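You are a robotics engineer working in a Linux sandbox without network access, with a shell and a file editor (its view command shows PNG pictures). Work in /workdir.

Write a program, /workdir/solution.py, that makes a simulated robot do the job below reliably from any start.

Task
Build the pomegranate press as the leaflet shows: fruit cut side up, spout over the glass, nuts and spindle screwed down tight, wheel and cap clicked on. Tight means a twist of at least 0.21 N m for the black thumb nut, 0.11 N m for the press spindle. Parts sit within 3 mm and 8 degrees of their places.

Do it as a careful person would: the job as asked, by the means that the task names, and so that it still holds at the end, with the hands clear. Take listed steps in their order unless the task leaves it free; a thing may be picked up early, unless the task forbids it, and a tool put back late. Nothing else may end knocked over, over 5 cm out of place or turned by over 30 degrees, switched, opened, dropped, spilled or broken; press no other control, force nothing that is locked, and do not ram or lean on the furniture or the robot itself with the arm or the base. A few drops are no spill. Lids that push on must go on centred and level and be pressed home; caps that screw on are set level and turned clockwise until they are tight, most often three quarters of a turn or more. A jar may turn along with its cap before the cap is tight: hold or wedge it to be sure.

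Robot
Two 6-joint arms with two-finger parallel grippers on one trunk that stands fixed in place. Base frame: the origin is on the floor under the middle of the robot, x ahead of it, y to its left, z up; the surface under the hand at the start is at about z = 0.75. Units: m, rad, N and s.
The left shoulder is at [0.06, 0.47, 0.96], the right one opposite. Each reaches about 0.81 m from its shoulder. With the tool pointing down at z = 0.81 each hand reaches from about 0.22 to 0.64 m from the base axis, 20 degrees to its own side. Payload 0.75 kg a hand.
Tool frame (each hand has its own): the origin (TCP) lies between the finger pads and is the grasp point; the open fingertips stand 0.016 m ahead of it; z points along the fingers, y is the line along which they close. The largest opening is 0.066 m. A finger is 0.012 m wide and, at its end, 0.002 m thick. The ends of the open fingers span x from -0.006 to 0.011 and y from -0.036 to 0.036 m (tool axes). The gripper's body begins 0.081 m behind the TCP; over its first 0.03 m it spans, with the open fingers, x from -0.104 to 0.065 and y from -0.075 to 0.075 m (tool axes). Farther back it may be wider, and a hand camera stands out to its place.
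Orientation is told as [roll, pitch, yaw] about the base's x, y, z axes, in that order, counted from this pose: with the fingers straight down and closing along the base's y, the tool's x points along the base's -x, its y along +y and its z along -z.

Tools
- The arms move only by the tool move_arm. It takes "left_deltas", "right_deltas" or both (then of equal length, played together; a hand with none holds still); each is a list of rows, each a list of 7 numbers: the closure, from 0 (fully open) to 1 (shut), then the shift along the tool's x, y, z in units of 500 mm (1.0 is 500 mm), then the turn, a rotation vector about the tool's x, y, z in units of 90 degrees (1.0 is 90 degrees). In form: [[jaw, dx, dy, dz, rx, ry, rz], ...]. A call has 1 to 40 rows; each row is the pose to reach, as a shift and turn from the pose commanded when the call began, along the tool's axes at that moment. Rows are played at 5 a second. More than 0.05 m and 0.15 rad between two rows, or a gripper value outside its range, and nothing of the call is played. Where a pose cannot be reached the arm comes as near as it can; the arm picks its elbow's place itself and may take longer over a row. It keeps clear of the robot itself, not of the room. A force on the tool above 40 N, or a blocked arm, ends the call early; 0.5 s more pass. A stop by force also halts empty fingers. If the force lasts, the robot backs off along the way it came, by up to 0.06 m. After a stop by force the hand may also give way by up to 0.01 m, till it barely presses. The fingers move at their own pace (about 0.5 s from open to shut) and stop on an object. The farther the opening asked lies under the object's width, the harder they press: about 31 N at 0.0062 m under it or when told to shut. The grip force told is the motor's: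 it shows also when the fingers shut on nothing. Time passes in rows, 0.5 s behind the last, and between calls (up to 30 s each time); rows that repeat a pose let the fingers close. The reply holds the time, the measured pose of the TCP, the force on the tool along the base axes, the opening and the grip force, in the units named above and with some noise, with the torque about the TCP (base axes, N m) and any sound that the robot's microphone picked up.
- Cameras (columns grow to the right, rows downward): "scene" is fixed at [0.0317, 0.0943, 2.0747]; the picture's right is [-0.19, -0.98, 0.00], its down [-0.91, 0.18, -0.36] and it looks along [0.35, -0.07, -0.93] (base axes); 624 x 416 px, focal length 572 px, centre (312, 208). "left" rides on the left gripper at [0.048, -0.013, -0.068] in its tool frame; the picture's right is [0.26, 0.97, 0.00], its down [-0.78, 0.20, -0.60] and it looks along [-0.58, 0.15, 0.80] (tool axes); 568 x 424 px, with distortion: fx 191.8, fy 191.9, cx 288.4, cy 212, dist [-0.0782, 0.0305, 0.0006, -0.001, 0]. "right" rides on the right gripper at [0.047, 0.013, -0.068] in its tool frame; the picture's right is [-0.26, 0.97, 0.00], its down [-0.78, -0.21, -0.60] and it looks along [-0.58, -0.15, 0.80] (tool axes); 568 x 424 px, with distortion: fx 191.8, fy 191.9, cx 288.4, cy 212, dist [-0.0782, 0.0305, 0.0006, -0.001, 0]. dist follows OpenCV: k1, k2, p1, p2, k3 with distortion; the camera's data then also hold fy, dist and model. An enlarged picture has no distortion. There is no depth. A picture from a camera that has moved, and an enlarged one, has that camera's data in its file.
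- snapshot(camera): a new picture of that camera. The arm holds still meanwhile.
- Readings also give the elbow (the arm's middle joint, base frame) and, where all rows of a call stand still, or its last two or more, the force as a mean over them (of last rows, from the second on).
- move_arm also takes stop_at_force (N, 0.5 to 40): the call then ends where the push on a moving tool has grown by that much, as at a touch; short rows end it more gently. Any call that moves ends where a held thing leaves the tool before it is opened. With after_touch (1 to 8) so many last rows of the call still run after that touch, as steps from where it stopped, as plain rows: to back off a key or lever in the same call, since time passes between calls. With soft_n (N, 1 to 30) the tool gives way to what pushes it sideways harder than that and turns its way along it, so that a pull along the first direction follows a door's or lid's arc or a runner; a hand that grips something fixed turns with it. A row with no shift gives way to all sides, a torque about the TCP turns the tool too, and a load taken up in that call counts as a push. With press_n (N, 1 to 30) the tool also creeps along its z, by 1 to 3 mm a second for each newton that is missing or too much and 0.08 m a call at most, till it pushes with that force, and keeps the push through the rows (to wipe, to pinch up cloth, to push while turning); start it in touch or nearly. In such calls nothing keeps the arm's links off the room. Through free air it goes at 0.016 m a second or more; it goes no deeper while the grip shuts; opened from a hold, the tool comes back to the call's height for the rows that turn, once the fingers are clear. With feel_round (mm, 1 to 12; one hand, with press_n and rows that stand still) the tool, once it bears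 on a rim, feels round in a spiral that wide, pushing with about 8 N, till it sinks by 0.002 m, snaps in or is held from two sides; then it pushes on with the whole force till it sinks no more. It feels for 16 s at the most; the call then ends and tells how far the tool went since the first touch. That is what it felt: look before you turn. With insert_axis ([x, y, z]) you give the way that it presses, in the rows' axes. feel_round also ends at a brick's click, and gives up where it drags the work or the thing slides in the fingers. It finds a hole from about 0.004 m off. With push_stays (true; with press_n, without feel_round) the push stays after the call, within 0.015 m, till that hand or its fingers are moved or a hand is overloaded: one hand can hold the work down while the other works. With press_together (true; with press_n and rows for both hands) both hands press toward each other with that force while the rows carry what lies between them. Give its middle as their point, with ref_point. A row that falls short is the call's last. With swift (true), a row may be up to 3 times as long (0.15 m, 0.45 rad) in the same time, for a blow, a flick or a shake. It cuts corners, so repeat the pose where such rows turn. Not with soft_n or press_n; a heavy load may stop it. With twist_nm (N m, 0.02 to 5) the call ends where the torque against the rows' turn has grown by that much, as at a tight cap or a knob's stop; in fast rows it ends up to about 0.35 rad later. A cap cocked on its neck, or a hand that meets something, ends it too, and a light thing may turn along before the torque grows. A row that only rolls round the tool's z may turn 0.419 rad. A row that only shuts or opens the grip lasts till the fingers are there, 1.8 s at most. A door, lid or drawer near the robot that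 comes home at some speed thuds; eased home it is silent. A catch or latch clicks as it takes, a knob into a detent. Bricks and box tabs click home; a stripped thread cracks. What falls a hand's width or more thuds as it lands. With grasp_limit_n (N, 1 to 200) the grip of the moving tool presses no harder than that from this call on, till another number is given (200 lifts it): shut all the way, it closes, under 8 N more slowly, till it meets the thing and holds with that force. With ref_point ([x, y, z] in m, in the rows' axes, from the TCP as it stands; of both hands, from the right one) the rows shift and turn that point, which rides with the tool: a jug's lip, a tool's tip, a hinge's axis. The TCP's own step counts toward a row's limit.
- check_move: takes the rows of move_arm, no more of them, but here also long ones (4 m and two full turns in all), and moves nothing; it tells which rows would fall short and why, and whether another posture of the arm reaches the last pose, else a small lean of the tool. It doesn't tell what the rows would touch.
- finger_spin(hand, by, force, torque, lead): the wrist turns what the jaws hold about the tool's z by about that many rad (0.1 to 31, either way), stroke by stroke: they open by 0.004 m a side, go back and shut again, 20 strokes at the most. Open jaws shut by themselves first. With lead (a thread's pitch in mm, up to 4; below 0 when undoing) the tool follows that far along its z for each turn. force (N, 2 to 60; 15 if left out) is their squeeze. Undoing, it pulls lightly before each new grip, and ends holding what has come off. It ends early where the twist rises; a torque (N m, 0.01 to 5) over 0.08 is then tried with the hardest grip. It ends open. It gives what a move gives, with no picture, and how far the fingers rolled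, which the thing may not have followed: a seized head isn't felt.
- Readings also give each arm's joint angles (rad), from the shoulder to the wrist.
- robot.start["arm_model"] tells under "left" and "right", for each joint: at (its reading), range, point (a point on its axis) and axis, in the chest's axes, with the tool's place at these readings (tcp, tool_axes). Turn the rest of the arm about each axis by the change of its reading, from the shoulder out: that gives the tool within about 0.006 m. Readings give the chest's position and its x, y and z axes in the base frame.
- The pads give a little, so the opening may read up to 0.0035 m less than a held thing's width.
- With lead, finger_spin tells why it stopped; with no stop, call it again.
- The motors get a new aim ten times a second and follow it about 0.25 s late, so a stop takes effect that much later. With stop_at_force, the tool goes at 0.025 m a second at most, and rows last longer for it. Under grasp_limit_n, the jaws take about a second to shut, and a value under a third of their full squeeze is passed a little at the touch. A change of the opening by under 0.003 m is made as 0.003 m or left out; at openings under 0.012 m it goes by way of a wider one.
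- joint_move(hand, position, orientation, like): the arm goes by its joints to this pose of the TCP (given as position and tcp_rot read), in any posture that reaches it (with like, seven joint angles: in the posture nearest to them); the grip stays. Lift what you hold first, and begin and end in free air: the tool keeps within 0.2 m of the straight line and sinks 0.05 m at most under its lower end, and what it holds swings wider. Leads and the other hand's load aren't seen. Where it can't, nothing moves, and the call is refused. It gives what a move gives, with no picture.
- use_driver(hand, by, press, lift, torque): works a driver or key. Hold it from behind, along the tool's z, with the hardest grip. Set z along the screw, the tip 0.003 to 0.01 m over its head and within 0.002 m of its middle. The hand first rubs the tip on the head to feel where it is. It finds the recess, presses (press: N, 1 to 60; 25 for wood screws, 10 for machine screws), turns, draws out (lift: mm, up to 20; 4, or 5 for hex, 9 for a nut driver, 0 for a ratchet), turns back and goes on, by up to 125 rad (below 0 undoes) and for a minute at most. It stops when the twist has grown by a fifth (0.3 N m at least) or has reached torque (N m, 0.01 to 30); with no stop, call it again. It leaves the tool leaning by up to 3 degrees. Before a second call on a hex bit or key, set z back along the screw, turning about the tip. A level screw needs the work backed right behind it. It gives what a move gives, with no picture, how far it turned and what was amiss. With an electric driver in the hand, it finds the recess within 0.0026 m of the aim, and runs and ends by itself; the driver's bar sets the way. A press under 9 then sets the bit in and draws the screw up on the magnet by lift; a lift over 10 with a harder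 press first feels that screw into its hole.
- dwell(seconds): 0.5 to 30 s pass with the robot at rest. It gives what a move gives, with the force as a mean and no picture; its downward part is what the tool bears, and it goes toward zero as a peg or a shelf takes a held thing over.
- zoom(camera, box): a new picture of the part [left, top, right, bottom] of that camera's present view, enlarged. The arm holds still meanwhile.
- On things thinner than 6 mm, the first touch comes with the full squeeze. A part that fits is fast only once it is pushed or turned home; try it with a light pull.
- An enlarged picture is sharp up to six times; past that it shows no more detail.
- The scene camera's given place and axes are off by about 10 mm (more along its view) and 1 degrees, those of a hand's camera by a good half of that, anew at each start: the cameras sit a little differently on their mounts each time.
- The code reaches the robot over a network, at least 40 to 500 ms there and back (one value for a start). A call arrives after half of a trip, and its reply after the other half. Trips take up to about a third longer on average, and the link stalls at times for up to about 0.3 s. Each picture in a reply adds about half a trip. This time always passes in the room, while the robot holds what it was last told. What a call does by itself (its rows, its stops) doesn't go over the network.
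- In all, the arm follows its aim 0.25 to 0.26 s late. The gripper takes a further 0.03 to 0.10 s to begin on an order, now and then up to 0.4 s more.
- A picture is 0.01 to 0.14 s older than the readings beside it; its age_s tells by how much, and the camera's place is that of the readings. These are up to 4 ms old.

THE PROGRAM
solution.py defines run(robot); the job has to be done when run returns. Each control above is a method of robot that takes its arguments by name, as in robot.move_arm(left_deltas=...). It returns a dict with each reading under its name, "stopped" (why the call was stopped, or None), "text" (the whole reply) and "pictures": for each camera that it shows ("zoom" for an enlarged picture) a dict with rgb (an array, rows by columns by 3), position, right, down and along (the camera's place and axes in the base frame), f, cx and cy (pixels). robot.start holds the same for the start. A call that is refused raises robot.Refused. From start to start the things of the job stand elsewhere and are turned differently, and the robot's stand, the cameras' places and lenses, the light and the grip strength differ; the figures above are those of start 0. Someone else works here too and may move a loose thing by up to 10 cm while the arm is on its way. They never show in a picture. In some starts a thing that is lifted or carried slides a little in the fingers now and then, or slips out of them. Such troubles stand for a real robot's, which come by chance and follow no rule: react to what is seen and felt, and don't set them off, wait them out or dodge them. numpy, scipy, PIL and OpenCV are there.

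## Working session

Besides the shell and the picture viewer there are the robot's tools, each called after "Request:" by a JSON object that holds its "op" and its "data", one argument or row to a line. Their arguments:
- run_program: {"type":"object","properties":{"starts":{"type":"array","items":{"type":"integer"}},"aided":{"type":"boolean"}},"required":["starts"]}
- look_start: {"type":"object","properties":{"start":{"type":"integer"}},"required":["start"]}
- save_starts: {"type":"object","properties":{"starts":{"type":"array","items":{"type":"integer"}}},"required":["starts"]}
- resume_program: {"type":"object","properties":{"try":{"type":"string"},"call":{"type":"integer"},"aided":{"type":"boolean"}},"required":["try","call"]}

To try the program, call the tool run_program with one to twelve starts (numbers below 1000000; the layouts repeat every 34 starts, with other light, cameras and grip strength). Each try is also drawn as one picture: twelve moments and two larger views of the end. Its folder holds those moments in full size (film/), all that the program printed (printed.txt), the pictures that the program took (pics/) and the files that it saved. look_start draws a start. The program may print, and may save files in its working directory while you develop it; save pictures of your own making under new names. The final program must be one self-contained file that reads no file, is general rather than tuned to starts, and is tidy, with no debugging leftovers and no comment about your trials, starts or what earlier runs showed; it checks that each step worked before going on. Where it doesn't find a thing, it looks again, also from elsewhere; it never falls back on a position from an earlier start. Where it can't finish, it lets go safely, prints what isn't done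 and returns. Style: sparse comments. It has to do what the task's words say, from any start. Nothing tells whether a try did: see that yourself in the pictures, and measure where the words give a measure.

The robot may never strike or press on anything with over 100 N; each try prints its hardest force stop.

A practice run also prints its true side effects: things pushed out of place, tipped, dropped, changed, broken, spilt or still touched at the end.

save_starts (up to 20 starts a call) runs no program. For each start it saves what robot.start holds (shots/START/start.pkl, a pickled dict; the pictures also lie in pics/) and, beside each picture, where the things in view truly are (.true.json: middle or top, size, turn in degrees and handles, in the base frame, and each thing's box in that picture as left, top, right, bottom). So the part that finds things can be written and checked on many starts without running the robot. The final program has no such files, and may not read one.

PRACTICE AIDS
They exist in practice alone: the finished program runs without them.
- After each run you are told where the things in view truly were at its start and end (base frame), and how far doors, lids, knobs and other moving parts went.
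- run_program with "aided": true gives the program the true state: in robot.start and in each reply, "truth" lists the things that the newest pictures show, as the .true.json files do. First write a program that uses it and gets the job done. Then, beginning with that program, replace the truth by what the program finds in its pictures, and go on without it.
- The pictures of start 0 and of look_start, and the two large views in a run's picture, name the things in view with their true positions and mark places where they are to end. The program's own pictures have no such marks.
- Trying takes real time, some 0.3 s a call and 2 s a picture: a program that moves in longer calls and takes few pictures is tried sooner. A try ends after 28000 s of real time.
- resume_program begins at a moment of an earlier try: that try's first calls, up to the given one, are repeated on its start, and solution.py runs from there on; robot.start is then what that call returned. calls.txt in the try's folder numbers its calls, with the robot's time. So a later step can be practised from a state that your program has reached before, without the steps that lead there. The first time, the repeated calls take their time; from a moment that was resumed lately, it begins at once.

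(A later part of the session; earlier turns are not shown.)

```bash
cd /workdir && ls && ls runs | tail -20 && ./S 043 && du -sh /workdir && wc -l src/*.py
```

```text
L
S
__pycache__
build.py
cal0.pkl
cal1_0.pkl
cal1_14.pkl
cal1_7.pkl
debug.py
dev.py
ed.py
exp1.py
fitarm.py
fr.pkl
fr.py
fr2.py
fr3.py
fr4.py
kin.py
lay.py
ld.py
m_collect.py
m_enter.py
m_exp.py
m_exp2.py
m_fric.py
m_run.py
meas.py
mont.py
ov.py
p1.py
p2.py
p3.py
pics
plot.py
resume.txt
runs
servo.py
sfm.py
shots
sim.py
sim_extra.py
solution.py
src
src_031
src_042
st.py
start0
stop.txt
t.py
t0.txt
t1.txt
t2.py
t_survey.py
tmp.pkl
v
042_start2
042_start3
042_start4
042_start5
042_start6
042_start7
042_start8
042_start9
043_start1
043_start10
043_start13
043_start14
043_start15
043_start16
043_start17
043_start18
043_start19
043_start2
043_start3
043_start5
== 043_start1 FINISHED ['crossbar', 'washer', 'washer', 'nut', 'nut', 'spindle', 'wheel', 'cap']  926 cpu 218 next crossbar felt 3 tries 10
   after 703 (crossbar): the crossbar is not to be seen
   after 734 (crossbar): the crossbar is not to be seen
   after 765 (crossbar): the crossbar is not to be seen
   after 797 (crossbar): the crossbar is not to be seen
   after 830 (crossbar): the crossbar is not to be seen
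   after 862 (crossbar): the crossbar is not to be seen
   after 894 (crossbar): the crossbar is not to be seen
== 043_start2 FINISHED ['spindle', 'wheel', 'cap']  1094 cpu 169 next spindle felt 2 tries 17
   after 1014 (spindle): the spindle does not sit in the fingers as it should
   after 1057 (spindle): the spindle does not sit in the fingers as it should
   after 1094 (spindle): there is no place to put the spindle down
   after 1094 (spindle): there is no place to put the spindle down
   after 1094 (spindle): there is no place to put the spindle down
   after 1094 (spindle): there is no place to put the spindle down
   after 1094 (spindle): there is no place to put the spindle down
== 043_start3 FINISHED []  1023 cpu 159 next None felt 5 tries 17
== 043_start5 FINISHED []  1409 cpu 201 next None felt 4 tries 19
   after 285 (pan): the pan does not sit right
   after 979 (nut): the nut is not where it was
== 043_start10 FINISHED []  1083 cpu 164 next None felt 4 tries 19
   after 268 (fruit): the fruit has left the fingers
   after 834 (spindle): the spindle has shifted
== 043_start13 FINISHED ['column', 'crossbar', 'washer', 'washer', 'nut', 'nut', 'spindle', 'wheel', 'cap']  714 cpu 208 next column felt 0 tries 8
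   after 69 (glass): the strainer is not where it was
   after 558 (column): the column has left the fingers
   after 627 (column): no way is found to bring the column to its place
   after 642 (column): no way is found to bring the column to its place
   after 654 (column): no way is found to bring the column to its place
   after 666 (column): no way is found to bring the column to its place
   after 678 (column): no way is found to bring the column to its place
   after 690 (column): no way is found to bring the column to its place
   after 702 (column): no way is found to bring the column to its place
== 043_start14 FINISHED []  1365 cpu 208 next None felt 3 tries 17
   after 1056 (spindle): the spindle has shifted
   after 1071 (spindle): the left arm cannot go there
== 043_start15 FINISHED []  1476 cpu 201 next None felt 2 tries 17
   after 1066 (spindle): the fingers did not close on the spindle
   after 1097 (spindle): the right arm cannot go there
== 043_start16 FINISHED []  1133 cpu 182 next None felt 4 tries 20
   after 59 (glass): the plate is not where it was
   after 395 (column): the column does not sit right
   after 859 (spindle): the spindle has shifted
   after 869 (spindle): the spindle has shifted
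   after 878 (spindle): the spindle has shifted
== 043_start17 FINISHED ['spindle', 'wheel', 'cap']  1090 cpu 237 next spindle felt 0 tries 17
   after 120 (glass): the glass has left the fingers
   after 227 (pan): the pan has left the fingers
   after 878 (spindle): the spindle has not stayed in its place
   after 920 (spindle): the spindle is not to be seen
   after 948 (spindle): the spindle is not to be seen
   after 977 (spindle): the spindle is not to be seen
   after 1004 (spindle): the spindle is not to be seen
   after 1033 (spindle): the spindle is not to be seen
   after 1061 (spindle): the spindle is not to be seen
== 043_start18 FINISHED []  1161 cpu 175 next None felt 7 tries 18
== 043_start19 FINISHED ['spindle', 'wheel', 'cap']  1102 cpu 240 next spindle felt 2 tries 15
   after 1002 (spindle): the spindle is not where it was
   after 1016 (spindle): the spindle is not where it was
   after 1031 (spindle): the spindle is not where it was
   after 1045 (spindle): the spindle is not where it was
   after 1059 (spindle): the spindle is not where it was
   after 1073 (spindle): the spindle is not where it was
   after 1087 (spindle): the spindle is not where it was
2.8G	/workdir
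   132 src/a_geom.py
   119 src/b_shapes.py
   173 src/c_models.py
   222 src/d_vision.py
   374 src/e_arm.py
   194 src/f_plan.py
   279 src/g_survey.py
   231 src/h_cell.py
   221 src/i_skills.py
   180 src/j1_drag.py
   154 src/j2_fit.py
    65 src/j3_screw.py
   168 src/k_job.py
  2512 total
```

```bash
cd /workdir && cat src/a_geom.py src/b_shapes.py src/c_models.py
```

```text
"""Builds the pomegranate press with two arms, guided by the scene camera and the hand cameras."""
import functools
import itertools
import math

import cv2
import numpy as np
from scipy.ndimage import maximum_filter
from scipy.spatial import ConvexHull
from scipy.spatial.transform import Rotation

MM = 0.001
DEG = math.pi / 180
TABLE = 0.75
UP = np.array([0.0, 0.0, 1.0])
HANDS = ("left", "right")


class Trouble(Exception):
    """A step did not work out."""


# ---------------------------------------------------------------- poses

def rot(v):
    return cv2.Rodrigues(np.array(v, float))[0]


def rotvec(R):
    return Rotation.from_matrix(R).as_rotvec()


def rx(a):
    c, s = math.cos(a), math.sin(a)
    return np.array([[1, 0, 0], [0, c, -s], [0, s, c]])


def ry(a):
    c, s = math.cos(a), math.sin(a)
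    return np.array([[c, 0, s], [0, 1, 0], [-s, 0, c]])


def rz(a):
    c, s = math.cos(a), math.sin(a)
    return np.array([[c, -s, 0], [s, c, 0], [0, 0, 1]])


def frame(p=(0, 0, 0), R=None):
    T = np.eye(4)
    T[:3, 3] = p
    if R is not None:
        T[:3, :3] = R
    return T


def inv(T):
    return frame(-T[:3, :3].T @ T[:3, 3], T[:3, :3].T)


def apply(T, points):
    return np.asarray(points) @ T[:3, :3].T + T[:3, 3]


def shifted(T, d):
    return frame(T[:3, 3] + d, T[:3, :3])


def raised(T, height):
    return shifted(T, UP * height)


def nudged(T, d):
    """T shifted by d[:3] and turned about its own origin by d[3:], both in outer axes."""
    return frame(T[:3, 3] + d[:3], rot(d[3:]) @ T[:3, :3])


def offset(A, B):
    return np.r_[B[:3, 3] - A[:3, 3], rotvec(B[:3, :3] @ A[:3, :3].T)]


def norm(v):
    return np.linalg.norm(v, axis=-1)


def unit(v):
    return v / np.maximum(norm(v), 1e-12)[..., None]


def wrap(a):
    return (a + math.pi) % math.tau - math.pi


def yaw_of(T):
    return math.atan2(T[1, 0] - T[0, 1], T[0, 0] + T[1, 1])


def tilt_of(T):
    return math.acos(min(1.0, max(-1.0, T[2, 2])))


def lies(T):
    return tilt_of(T) > 25 * DEG


def level(T, height=TABLE):
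    return frame((*T[:2, 3], height), rz(yaw_of(T)))


def heading(a):
    return np.array([math.cos(a), math.sin(a), 0.0])


def skew(v):
    return np.array([[0, -v[2], v[1]], [v[2], 0, -v[0]], [-v[1], v[0], 0]])


def lever(source, target):
    """Takes a small motion told at the point `source` to the same motion told at `target`."""
    M = np.eye(6)
    M[:3, 3:] = -skew(target - source)
    return M


def spread(shift, turn, R=None):
    """Square root of a pose's covariance, from standard deviations in mm and degrees along R's axes."""
    L = np.diag(np.r_[np.ones(3) * shift * MM, np.ones(3) * turn * DEG])
    return L if R is None else np.kron(np.eye(2), R) @ L


def root(covariance):
    values, vectors = np.linalg.eigh(covariance)
    return vectors * np.sqrt(np.maximum(values, 0))


# ---------------------------------------------------------------- solids

class Lathe:
    """A turned solid. The profile lists (radius, height) in mm, from the bottom round the outside to the top."""

    def __init__(self, profile, at=(0, 0, 0), R=None, faint=(), rough=()):
        self.profile = np.array(profile, float) * MM
        self.T = frame(np.array(at) * MM, R)
        self.rims = [v for i, v in enumerate(self.profile) if v[0] > 0 and i not in faint]
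        pairs = list(zip(self.profile, np.roll(self.profile, -1, 0)))
        self.flanks = [(a, b) for i, (a, b) in enumerate(pairs) if b[1] - a[1] > 1.4 * MM and i not in rough]
        self.flats = np.array([(a[1], *sorted((a[0], b[0]))) for a, b in pairs if a[1] == b[1]]).reshape(-1, 3)
        self.cones = np.array([(*a, *(b - a)) for a, b in pairs if a[1] != b[1] and a[0] + b[0] > 0])
        radius, low, high = self.profile[:, 0].max(), self.profile[:, 1].min(), self.profile[:, 1].max()
        self.corners = apply(self.T, list(itertools.product((-radius, radius), (-radius, radius), (low, high))))

    def edges(self, eye, step):
        eye = apply(inv(self.T), eye)
        points, tangents = [np.zeros((0, 3))], [np.zeros((0, 3))]
        for r, z in self.rims:
            a = np.linspace(0, math.tau, max(12, int(math.tau * r / step)), endpoint=False)
            points.append(np.c_[r * np.cos(a), r * np.sin(a), np.full(len(a), z)])
            tangents.append(np.c_[-np.sin(a), np.cos(a), 0 * a])
        for (r0, z0), (r1, z1) in self.flanks:
            c = (r0 + (r1 - r0) * (eye[2] - z0) / (z1 - z0)) / max(math.hypot(eye[0], eye[1]), 1e-9)
            for side in (-1, 1) if abs(c) < 0.9 else ():
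                out = heading(math.atan2(eye[1], eye[0]) + side * math.acos(c))
                line = line_samples(out * (r0 + 3e-5) + UP * z0, out * (r1 + 3e-5) + UP * z1, step)
                points.append(line[0])
                tangents.append(line[1])
        return apply(self.T, np.vstack(points)), np.vstack(tangents) @ self.T[:3, :3].T

    def hides(self, points, eye):
        P = apply(inv(self.T), points)
        D = apply(inv(self.T), eye) - P
        start = (0.5 * MM / norm(D))[:, None]
        px, py, pz, dx, dy, dz = (v[:, None] for v in (*P.T, *D.T))
        with np.errstate(divide="ignore", invalid="ignore"):
            t = (self.flats[:, 0] - pz) / dz
            r = np.hypot(px + t * dx, py + t * dy)
            hidden = ((t > start) & (t < 1) & (r > self.flats[:, 1]) & (r < self.flats[:, 2])).any(1)
            r0, z0, run, rise = self.cones.T
            k0, k1 = r0 + run / rise * (pz - z0), run / rise * dz
            a, b, c = dx * dx + dy * dy - k1 * k1, px * dx + py * dy - k0 * k1, px * px + py * py - k0 * k0
            width = np.sqrt(b * b - a * c)
            for t in ((-b - width) / a, (-b + width) / a):
                along = (pz + t * dz - z0) / rise
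                hidden |= ((t > start) & (t < 1) & (along > 0) & (along < 1)).any(1)
        return hidden


class Hull:
    """A convex solid, given by its corners in mm."""

    def __init__(self, corners, sharp=True):
        self.corners = np.array(corners, float) * MM
        hull = ConvexHull(self.corners)
        self.planes = np.unique(hull.equations.round(7), axis=0)
        creases = [tuple(np.intersect1d(hull.simplices[i], hull.simplices[j]))
                   for i, neighbours in enumerate(hull.neighbors) for j in neighbours
                   if sharp and hull.equations[i, :3] @ hull.equations[j, :3] < 0.9]
        self.lines = [self.corners[list(pair)] for pair in sorted(set(creases))]

    def edges(self, eye, step):
        lines = [(np.zeros((0, 3)), np.zeros((0, 3)))] + [line_samples(a, b, step) for a, b in self.lines]
        return np.vstack([p for p, _ in lines]), np.vstack([t for _, t in lines])

    def hides(self, points, eye):
        depth = points @ self.planes[:, :3].T + self.planes[:, 3] + 0.05 * MM
        rate = (eye - points) @ self.planes[:, :3].T
        t = -depth / np.where(rate == 0, 1e-12, rate)
        return np.where(rate < 0, t, 0).max(1, initial=0) < np.where(rate >= 0, t, 1).min(1, initial=1)


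def line_samples(a, b, step):
    n = max(1, int(norm(b - a) / step))
    return a + (np.arange(n)[:, None] + 0.5) / n * (b - a), np.tile(unit(b - a), (n, 1))


def box(x, y, z, R=None, sharp=True):
    corners = np.array(list(itertools.product(x, y, z)), float)
    return Hull(corners if R is None else corners @ R.T, sharp)


class Shape:
    def __init__(self, *solids, clear=False):
        self.solids, self.clear = solids, clear
        self.corners = np.vstack([s.corners for s in solids])
        self.middle = (self.corners.min(0) + self.corners.max(0)) / 2
        self.reach = norm(self.corners - self.middle).max()

    def edges(self, eye, step):
        parts = [s.edges(eye, step) for s in self.solids]
        return np.vstack([p for p, _ in parts]), np.vstack([t for _, t in parts])

    def hides(self, points, eye):
        hidden = np.zeros(len(points), bool)
        rays = points - eye
        nearest = np.clip(rays @ (self.middle - eye) / (rays * rays).sum(1), 0, 1)
        close = np.flatnonzero(norm(eye + rays * nearest[:, None] - self.middle) < self.reach)
        for solid in self.solids if len(close) and not self.clear else ():
            hidden[close] |= solid.hides(points[close], eye)
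        return hidden


class Posed:
    """A shape set at a pose, as one solid of a larger shape."""

    def __init__(self, shape, T):
        self.shape, self.T, self.corners = shape, T, apply(T, shape.corners)

    def edges(self, eye, step):
        points, tangents = self.shape.edges(apply(inv(self.T), eye), step)
        return apply(self.T, points), tangents @ self.T[:3, :3].T

    def hides(self, points, eye):
        return self.shape.hides(apply(inv(self.T), points), apply(inv(self.T), eye))


# ---------------------------------------------------------------- the things

def rounded_plate(x, y, z, fillet):
    levels = ((0, fillet), (0.3 * fillet, 0.3 * fillet), (fillet, 0))
    solids = [Hull([corner for a, b in levels for corner in itertools.product(
        (x[0] + a, x[1] - a), (y[0] + a, y[1] - a), (z[0] + b, z[1] - b))], sharp=False)]
    for (low, high), across, axis in ((x, y, 0), (y, x, 1)):
        profile = [(0, low + fillet), (fillet, low + fillet), (fillet, high - fillet), (0, high - fillet)]
        for side, level in itertools.product((across[0] + fillet, across[1] - fillet), (z[0] + fillet, z[1] - fillet)):
            at, R = ((0, side, level), ry(90 * DEG)) if axis == 0 else ((side, 0, level), rx(-90 * DEG))
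            solids.append(Lathe(profile, at, R, faint=range(4)))
    return solids


@functools.lru_cache(64)
def fingers(opening, pad=0.0):
    """Both fingers in the tool's frame; with a pad they are enlarged, to mask what they hide."""
    half, solids = opening / MM / 2, []
    for side in (-1, 1):
        tip = [(x, side * (half + y), 15.5 + pad) for x in (-1.6 - pad, 8.4 + pad) for y in (-pad, 1.8 + pad)]
        foot = [(x, side * (half + y), -40) for x in (-22 - pad, 18.9 + pad) for y in (5.5 - pad, 26.4 + pad)]
        solids.append(Hull(tip + foot))
        solids.append(box((-30, 27), (side * (half + 5), side * (half + 28)), (-62, -40), sharp=False))
    return Shape(*solids)


ROD_X, RING_Y = 72.1, -83.4
TAB = np.array([(x, y, z) for x, z in ((46.8, 72), (51.6, 72), (51.6, 79), (49.6, 79), (46.8, 76)) for y in (-6, 6)])
BASE = Shape(
    *rounded_plate((-94.9, 94.9), (-112.8, 55.4), (3.2, 15.8), 3.9),
    Lathe([(0, 15.8), (35.9, 15.8), (27.9, 23.9), (27.9, 66), (52, 66), (52, 72), (0, 72)]),
    Lathe([(21.3, 15.8), (24.8, 15.8), (24.8, 19.9), (21.3, 19.9)], (0, RING_Y, 0)),
    *[Lathe([(0, 15.8), (3.9, 15.8), (3.9, 191), (2.8, 192.2), (0, 192.2)], (x, 0, 0)) for x in (-ROD_X, ROD_X)],
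    *[Hull(TAB @ rz(a * DEG).T) for a in (45, 135, 225, 315)])
RACK = Shape(box((-99.7, 99.7), (-51.8, 51.8), (0, 9.8)),
             Lathe([(6.8, 10), (13, 10), (13, 33.4), (12.4, 34), (6.8, 34)], (55.3, 0.4, 0), faint=(0,)))
RACK_SEATS = {"washer": [(-60, -28, 18), (0, -28, 18)], "column": [(-75, 25.5, 10), (-20, 25.5, 10)]}
HOLDER = (55.3, 0.4, 10)


def post(radius, low, high, x=0.0, y=0.0, wall=0.0):
    """An obstacle is a row of: middle, half sizes, corner radius, wall (0 if solid), bottom and top."""
    return np.array([x, y, 0, 0, radius, wall, low, high]) * MM


def block(x, y, low, high):
    return np.array([np.mean(x), np.mean(y), (x[1] - x[0]) / 2, (y[1] - y[0]) / 2, 0, 0, low, high]) * MM


class Kind:
    """What a thing looks like, the room it takes and where it is gripped; lengths in mm.

    It is gripped `width` wide at the height `at`, on its axis or, by a wall, `aside` from it.
    `symmetry` is the turn after which it looks the same, 0 for a round thing; `marks` show how it is turned.
    """

    def __init__(self, shape, room, width=0, at=0, aside=0, spare=9, force=200, symmetry=0, marks=()):
        self.shape, self.room, self.force, self.symmetry = shape, np.array(room), force, symmetry
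        self.marks = np.reshape(marks, (-1, 3)) * MM
        self.width, self.at, self.aside = width * MM, at * MM, aside * MM
        self.open, self.ajar = min(width + 2 * spare, 66) * MM, min(width + (5 if width > 50 else 9), 66) * MM
        self.top = self.room[:, 7].max()
        self.radius = (norm(np.abs(self.room[:, :2]) + self.room[:, 2:4]) + self.room[:, 4]).max()
        ring = np.array([heading(a) for a in np.arange(12) * math.tau / 12])[:, :2]
        self.skins = []
        for x, y, hx, hy, r, _, low, high in self.room:
            plan = [(u, v) for u in np.linspace(-hx, hx, 2 + int(hx * 150)) for v in np.linspace(-hy, hy, 2 + int(hy * 150))]
            levels = np.linspace(low, high, 2 + int((high - low) * 60))
            self.skins.append(np.array([(x + u, y + v, z) for z in levels for u, v in (ring * r if r else plan)]))
        self.skin = np.vstack(self.skins)


def turned(profile, clear=False, **options):
    return Shape(Lathe(profile, **options), clear=clear)


KINDS = {
    "base": Kind(BASE, [block((-95, 95), (-113, 56), 0, 16), post(52, 16, 72), post(25, 16, 20, y=RING_Y),
                        post(5, 16, 192, -ROD_X), post(5, 16, 192, ROD_X),
                        *[post(6, 72, 79, x, y) for x in (-35, 35) for y in (-35, 35)]], symmetry=math.tau),
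    "rack": Kind(RACK, [block((-100, 100), (-52, 52), 0, 10), post(13, 10, 34, 55.3),
                        *[post(5, 10, 21, x, y) for x, y, _ in RACK_SEATS["washer"]],
                        *[post(4, 10, 50, x, y) for x, y, _ in RACK_SEATS["column"]]], symmetry=math.tau),
    "glass": Kind(turned([(0, 0), (20, 0), (19.85, 41.3), (19, 42), (18.2, 41.3), (17, 7.3), (0, 7.3)], clear=True),
                  [post(20, 0, 42)], 40, 31, force=15),
    "strainer": Kind(turned([(0, 0), (14, 0), (16.5, 12), (24.5, 12), (24.5, 15.3), (24.6, 21.4), (24, 22), (22, 22),
                             (21.4, 21.5), (21.4, 17), (16.7, 16), (16.2, 15.3), (15.6, 13.1), (13.1, 0.5), (0, 0.5)],
                            faint=(1, 2, 9), rough=(1,)),
                     [post(16.5, 0, 12), post(24.6, 12, 22)], 49, 18, force=20),
    "pan": Kind(Shape(Lathe([(0, 0), (45.5, 0), (46, 2.5), (46, 19.4), (45.5, 20), (43.6, 20), (43.1, 19.4), (43.1, 4),
                             (4.1, 4), (4.1, 8.6), (2.4, 10.1), (0, 10.1)], faint=(1, 7)),
                      box((-7.85, -5.6), (-80, -45.5), (4.7, 12)), box((5.6, 7.85), (-80, -45.5), (4.7, 12)),
                      box((-7.85, 7.85), (-80, -45.5), (3.1, 4.7))),
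                [post(46, 0, 4), post(46, 0, 20, wall=3), post(4, 4, 10), block((-8, 8), (-80, -46), 3, 12)],
                3, 12, aside=44.5, spare=7, symmetry=math.tau, marks=[(0, -60, 12), (0, -80, 8)]),
    "disc": Kind(turned([(5, 0), (29, 0.5), (29, 8.5), (28.5, 9), (5.5, 9), (5, 8.5)]), [post(29, 0, 9)], 58, 7.5),
    "fruit": Kind(turned([(0, 0), (14, 0), (21, 4.2), (25.8, 10.7), (28, 18), (28.1, 26.2), (0, 26.2)], faint=(1, 2, 3, 4)),
                  [post(22, 0, 8), post(28, 8, 27)], 56, 22, force=6),
    "basket": Kind(turned([(30.5, 0.3), (34, 0.4), (34, 49.4), (33.45, 50), (31, 50), (30.5, 49.4)]),
                   [post(34, 0, 50, wall=3.5)], 3.5, 44, aside=32.25, spare=7),
    "plate": Kind(turned([(0, 0), (29, 0.2), (29, 4.9), (28.1, 6), (9, 6), (9, 29.1), (8, 30), (0, 30)]),
                  [post(29, 0, 6), post(9, 6, 30)], 18, 20),
    "column": Kind(turned([(4.4, 0), (9.5, 0.5), (9.5, 139.3), (8.9, 140), (5.1, 140), (4.35, 139.2)], faint=(0,)),
                   [post(9.5, 0, 140)], 19, 120),
    "crossbar": Kind(Shape(box((-88, 88), (-13.85, 13.85), (0.2, 13.8)),
                           *[Lathe([(0, 13.8), (4.6, 13.8), (4.6, 13.81), (0, 13.81)], (x, 0, 0), faint=(1,)) for x in (-ROD_X, ROD_X)],
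                           Lathe([(6.45, 13.8), (13, 13.8), (13, 25.4), (12.4, 26), (7.05, 26), (6.45, 25.4)], faint=(0,))),
                     [block((-88, 88), (-14, 14), 0, 14), post(13, 14, 26)], 26, 21.5, symmetry=math.pi,
                     marks=[(-ROD_X - 8, 0, 14), (ROD_X + 8, 0, 14)]),
    "washer": Kind(turned([(4.55, 0), (12, 0.45), (12, 3.4), (11.5, 4), (5.1, 4), (4.55, 3.4)], faint=(0,)),
                   [post(12, 0, 4)], 24, 4.5, spare=6),
    "nut": Kind(turned([(4.3, 0), (9, 0), (9, 5.3), (16, 5.3), (16, 15.4), (15.4, 16), (4.9, 16), (4.3, 15.4)], faint=(0, 2)),
                [post(9, 0, 5), post(16.3, 5, 16)], 32, 11),
    "spindle": Kind(turned([(0, 0), (3.8, 0), (5.4, 3), (5.4, 38), (12.3, 38), (13, 38.7), (13, 53.3), (12.3, 54),
                            (4, 54), (4, 64), (3, 65), (0, 65)], faint=(2, 3, 4, 8)),
                    [post(6, 0, 38), post(13, 38, 54), post(4, 54, 65)], 26, 46),
    "wheel": Kind(turned([(0, 0), (9, 0), (9, 5), (29.35, 5), (29.35, 12.9), (27.3, 15), (23.2, 15), (21.2, 13), (5, 13), (5, 18.8),
                          (4, 20), (0, 20)], faint=(1, 2)),
                  [post(9, 0, 5), post(29.4, 5, 15), post(5, 15, 20)], 58, 10.5),
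    "cap": Kind(turned([(0, 0), (10.45, 0.3), (10.55, 11.9), (7.5, 15), (0, 15)]), [post(10.6, 0, 15)], 21, 8),
}
LOADED_RACK = Shape(*RACK.solids, *[Lathe(KINDS[name].shape.solids[0].profile / MM, at, faint=(0,))
                                    for name, seats in RACK_SEATS.items() for at in seats])


class Thing:
    """A thing whose pose is kept in the room's frame or in that of its parent: another thing or an arm."""

    def __init__(self, name, T=None):
        self.name, self.kind, self.pose = name, KINDS[name], T
        self.parent = self.seat = None

    @property
    def T(self):
        return self.pose if self.parent is None else self.parent.T @ self.pose

    @T.setter
    def T(self, T):
        self.pose = T if self.parent is None else inv(self.parent.T) @ T

    @property
    def holder(self):
        return None if self.parent is None or isinstance(self.parent, Thing) else self.parent

    def mount(self, parent, pose=None):
        T = self.T
        self.parent, self.pose = parent, pose
        if pose is None:
            self.T = T

    def askew(self):
        """By how much a thing that is not round is turned on its parent."""
        return math.remainder(yaw_of(self.pose), self.kind.symmetry) if self.kind.symmetry else 0.0

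    def lose(self, why="is not where it was"):
        self.pose = self.parent = None
        raise Trouble(f"the {self.name} {why}")

    def obstacles(self, T=None):
        """The thing's obstacle rows in the room, each followed by the cosine and sine of its turn."""
        T, rows = self.T if T is None else T, []
        for x, y, hx, hy, r, wall, low, high in self.kind.room:
            ends, yaw = apply(T, [(x, y, low), (x, y, high)]), yaw_of(T)
            if tilt_of(T) > 8 * DEG:
                run = ends[1] - ends[0]
                girth = r + math.hypot(hx, hy)
                slope = girth * math.sin(tilt_of(T))
                hx, hy, r, wall, yaw = norm(run[:2]) / 2 + girth * abs(T[2, 2]), girth, 0, 0, math.atan2(run[1], run[0])
                ends[:, 2] = ends[:, 2].min() - slope, ends[:, 2].max() + slope
            rows.append([*ends.mean(0)[:2], hx, hy, r, wall, *ends[:, 2], math.cos(yaw), math.sin(yaw)])
        return np.array(rows)
```

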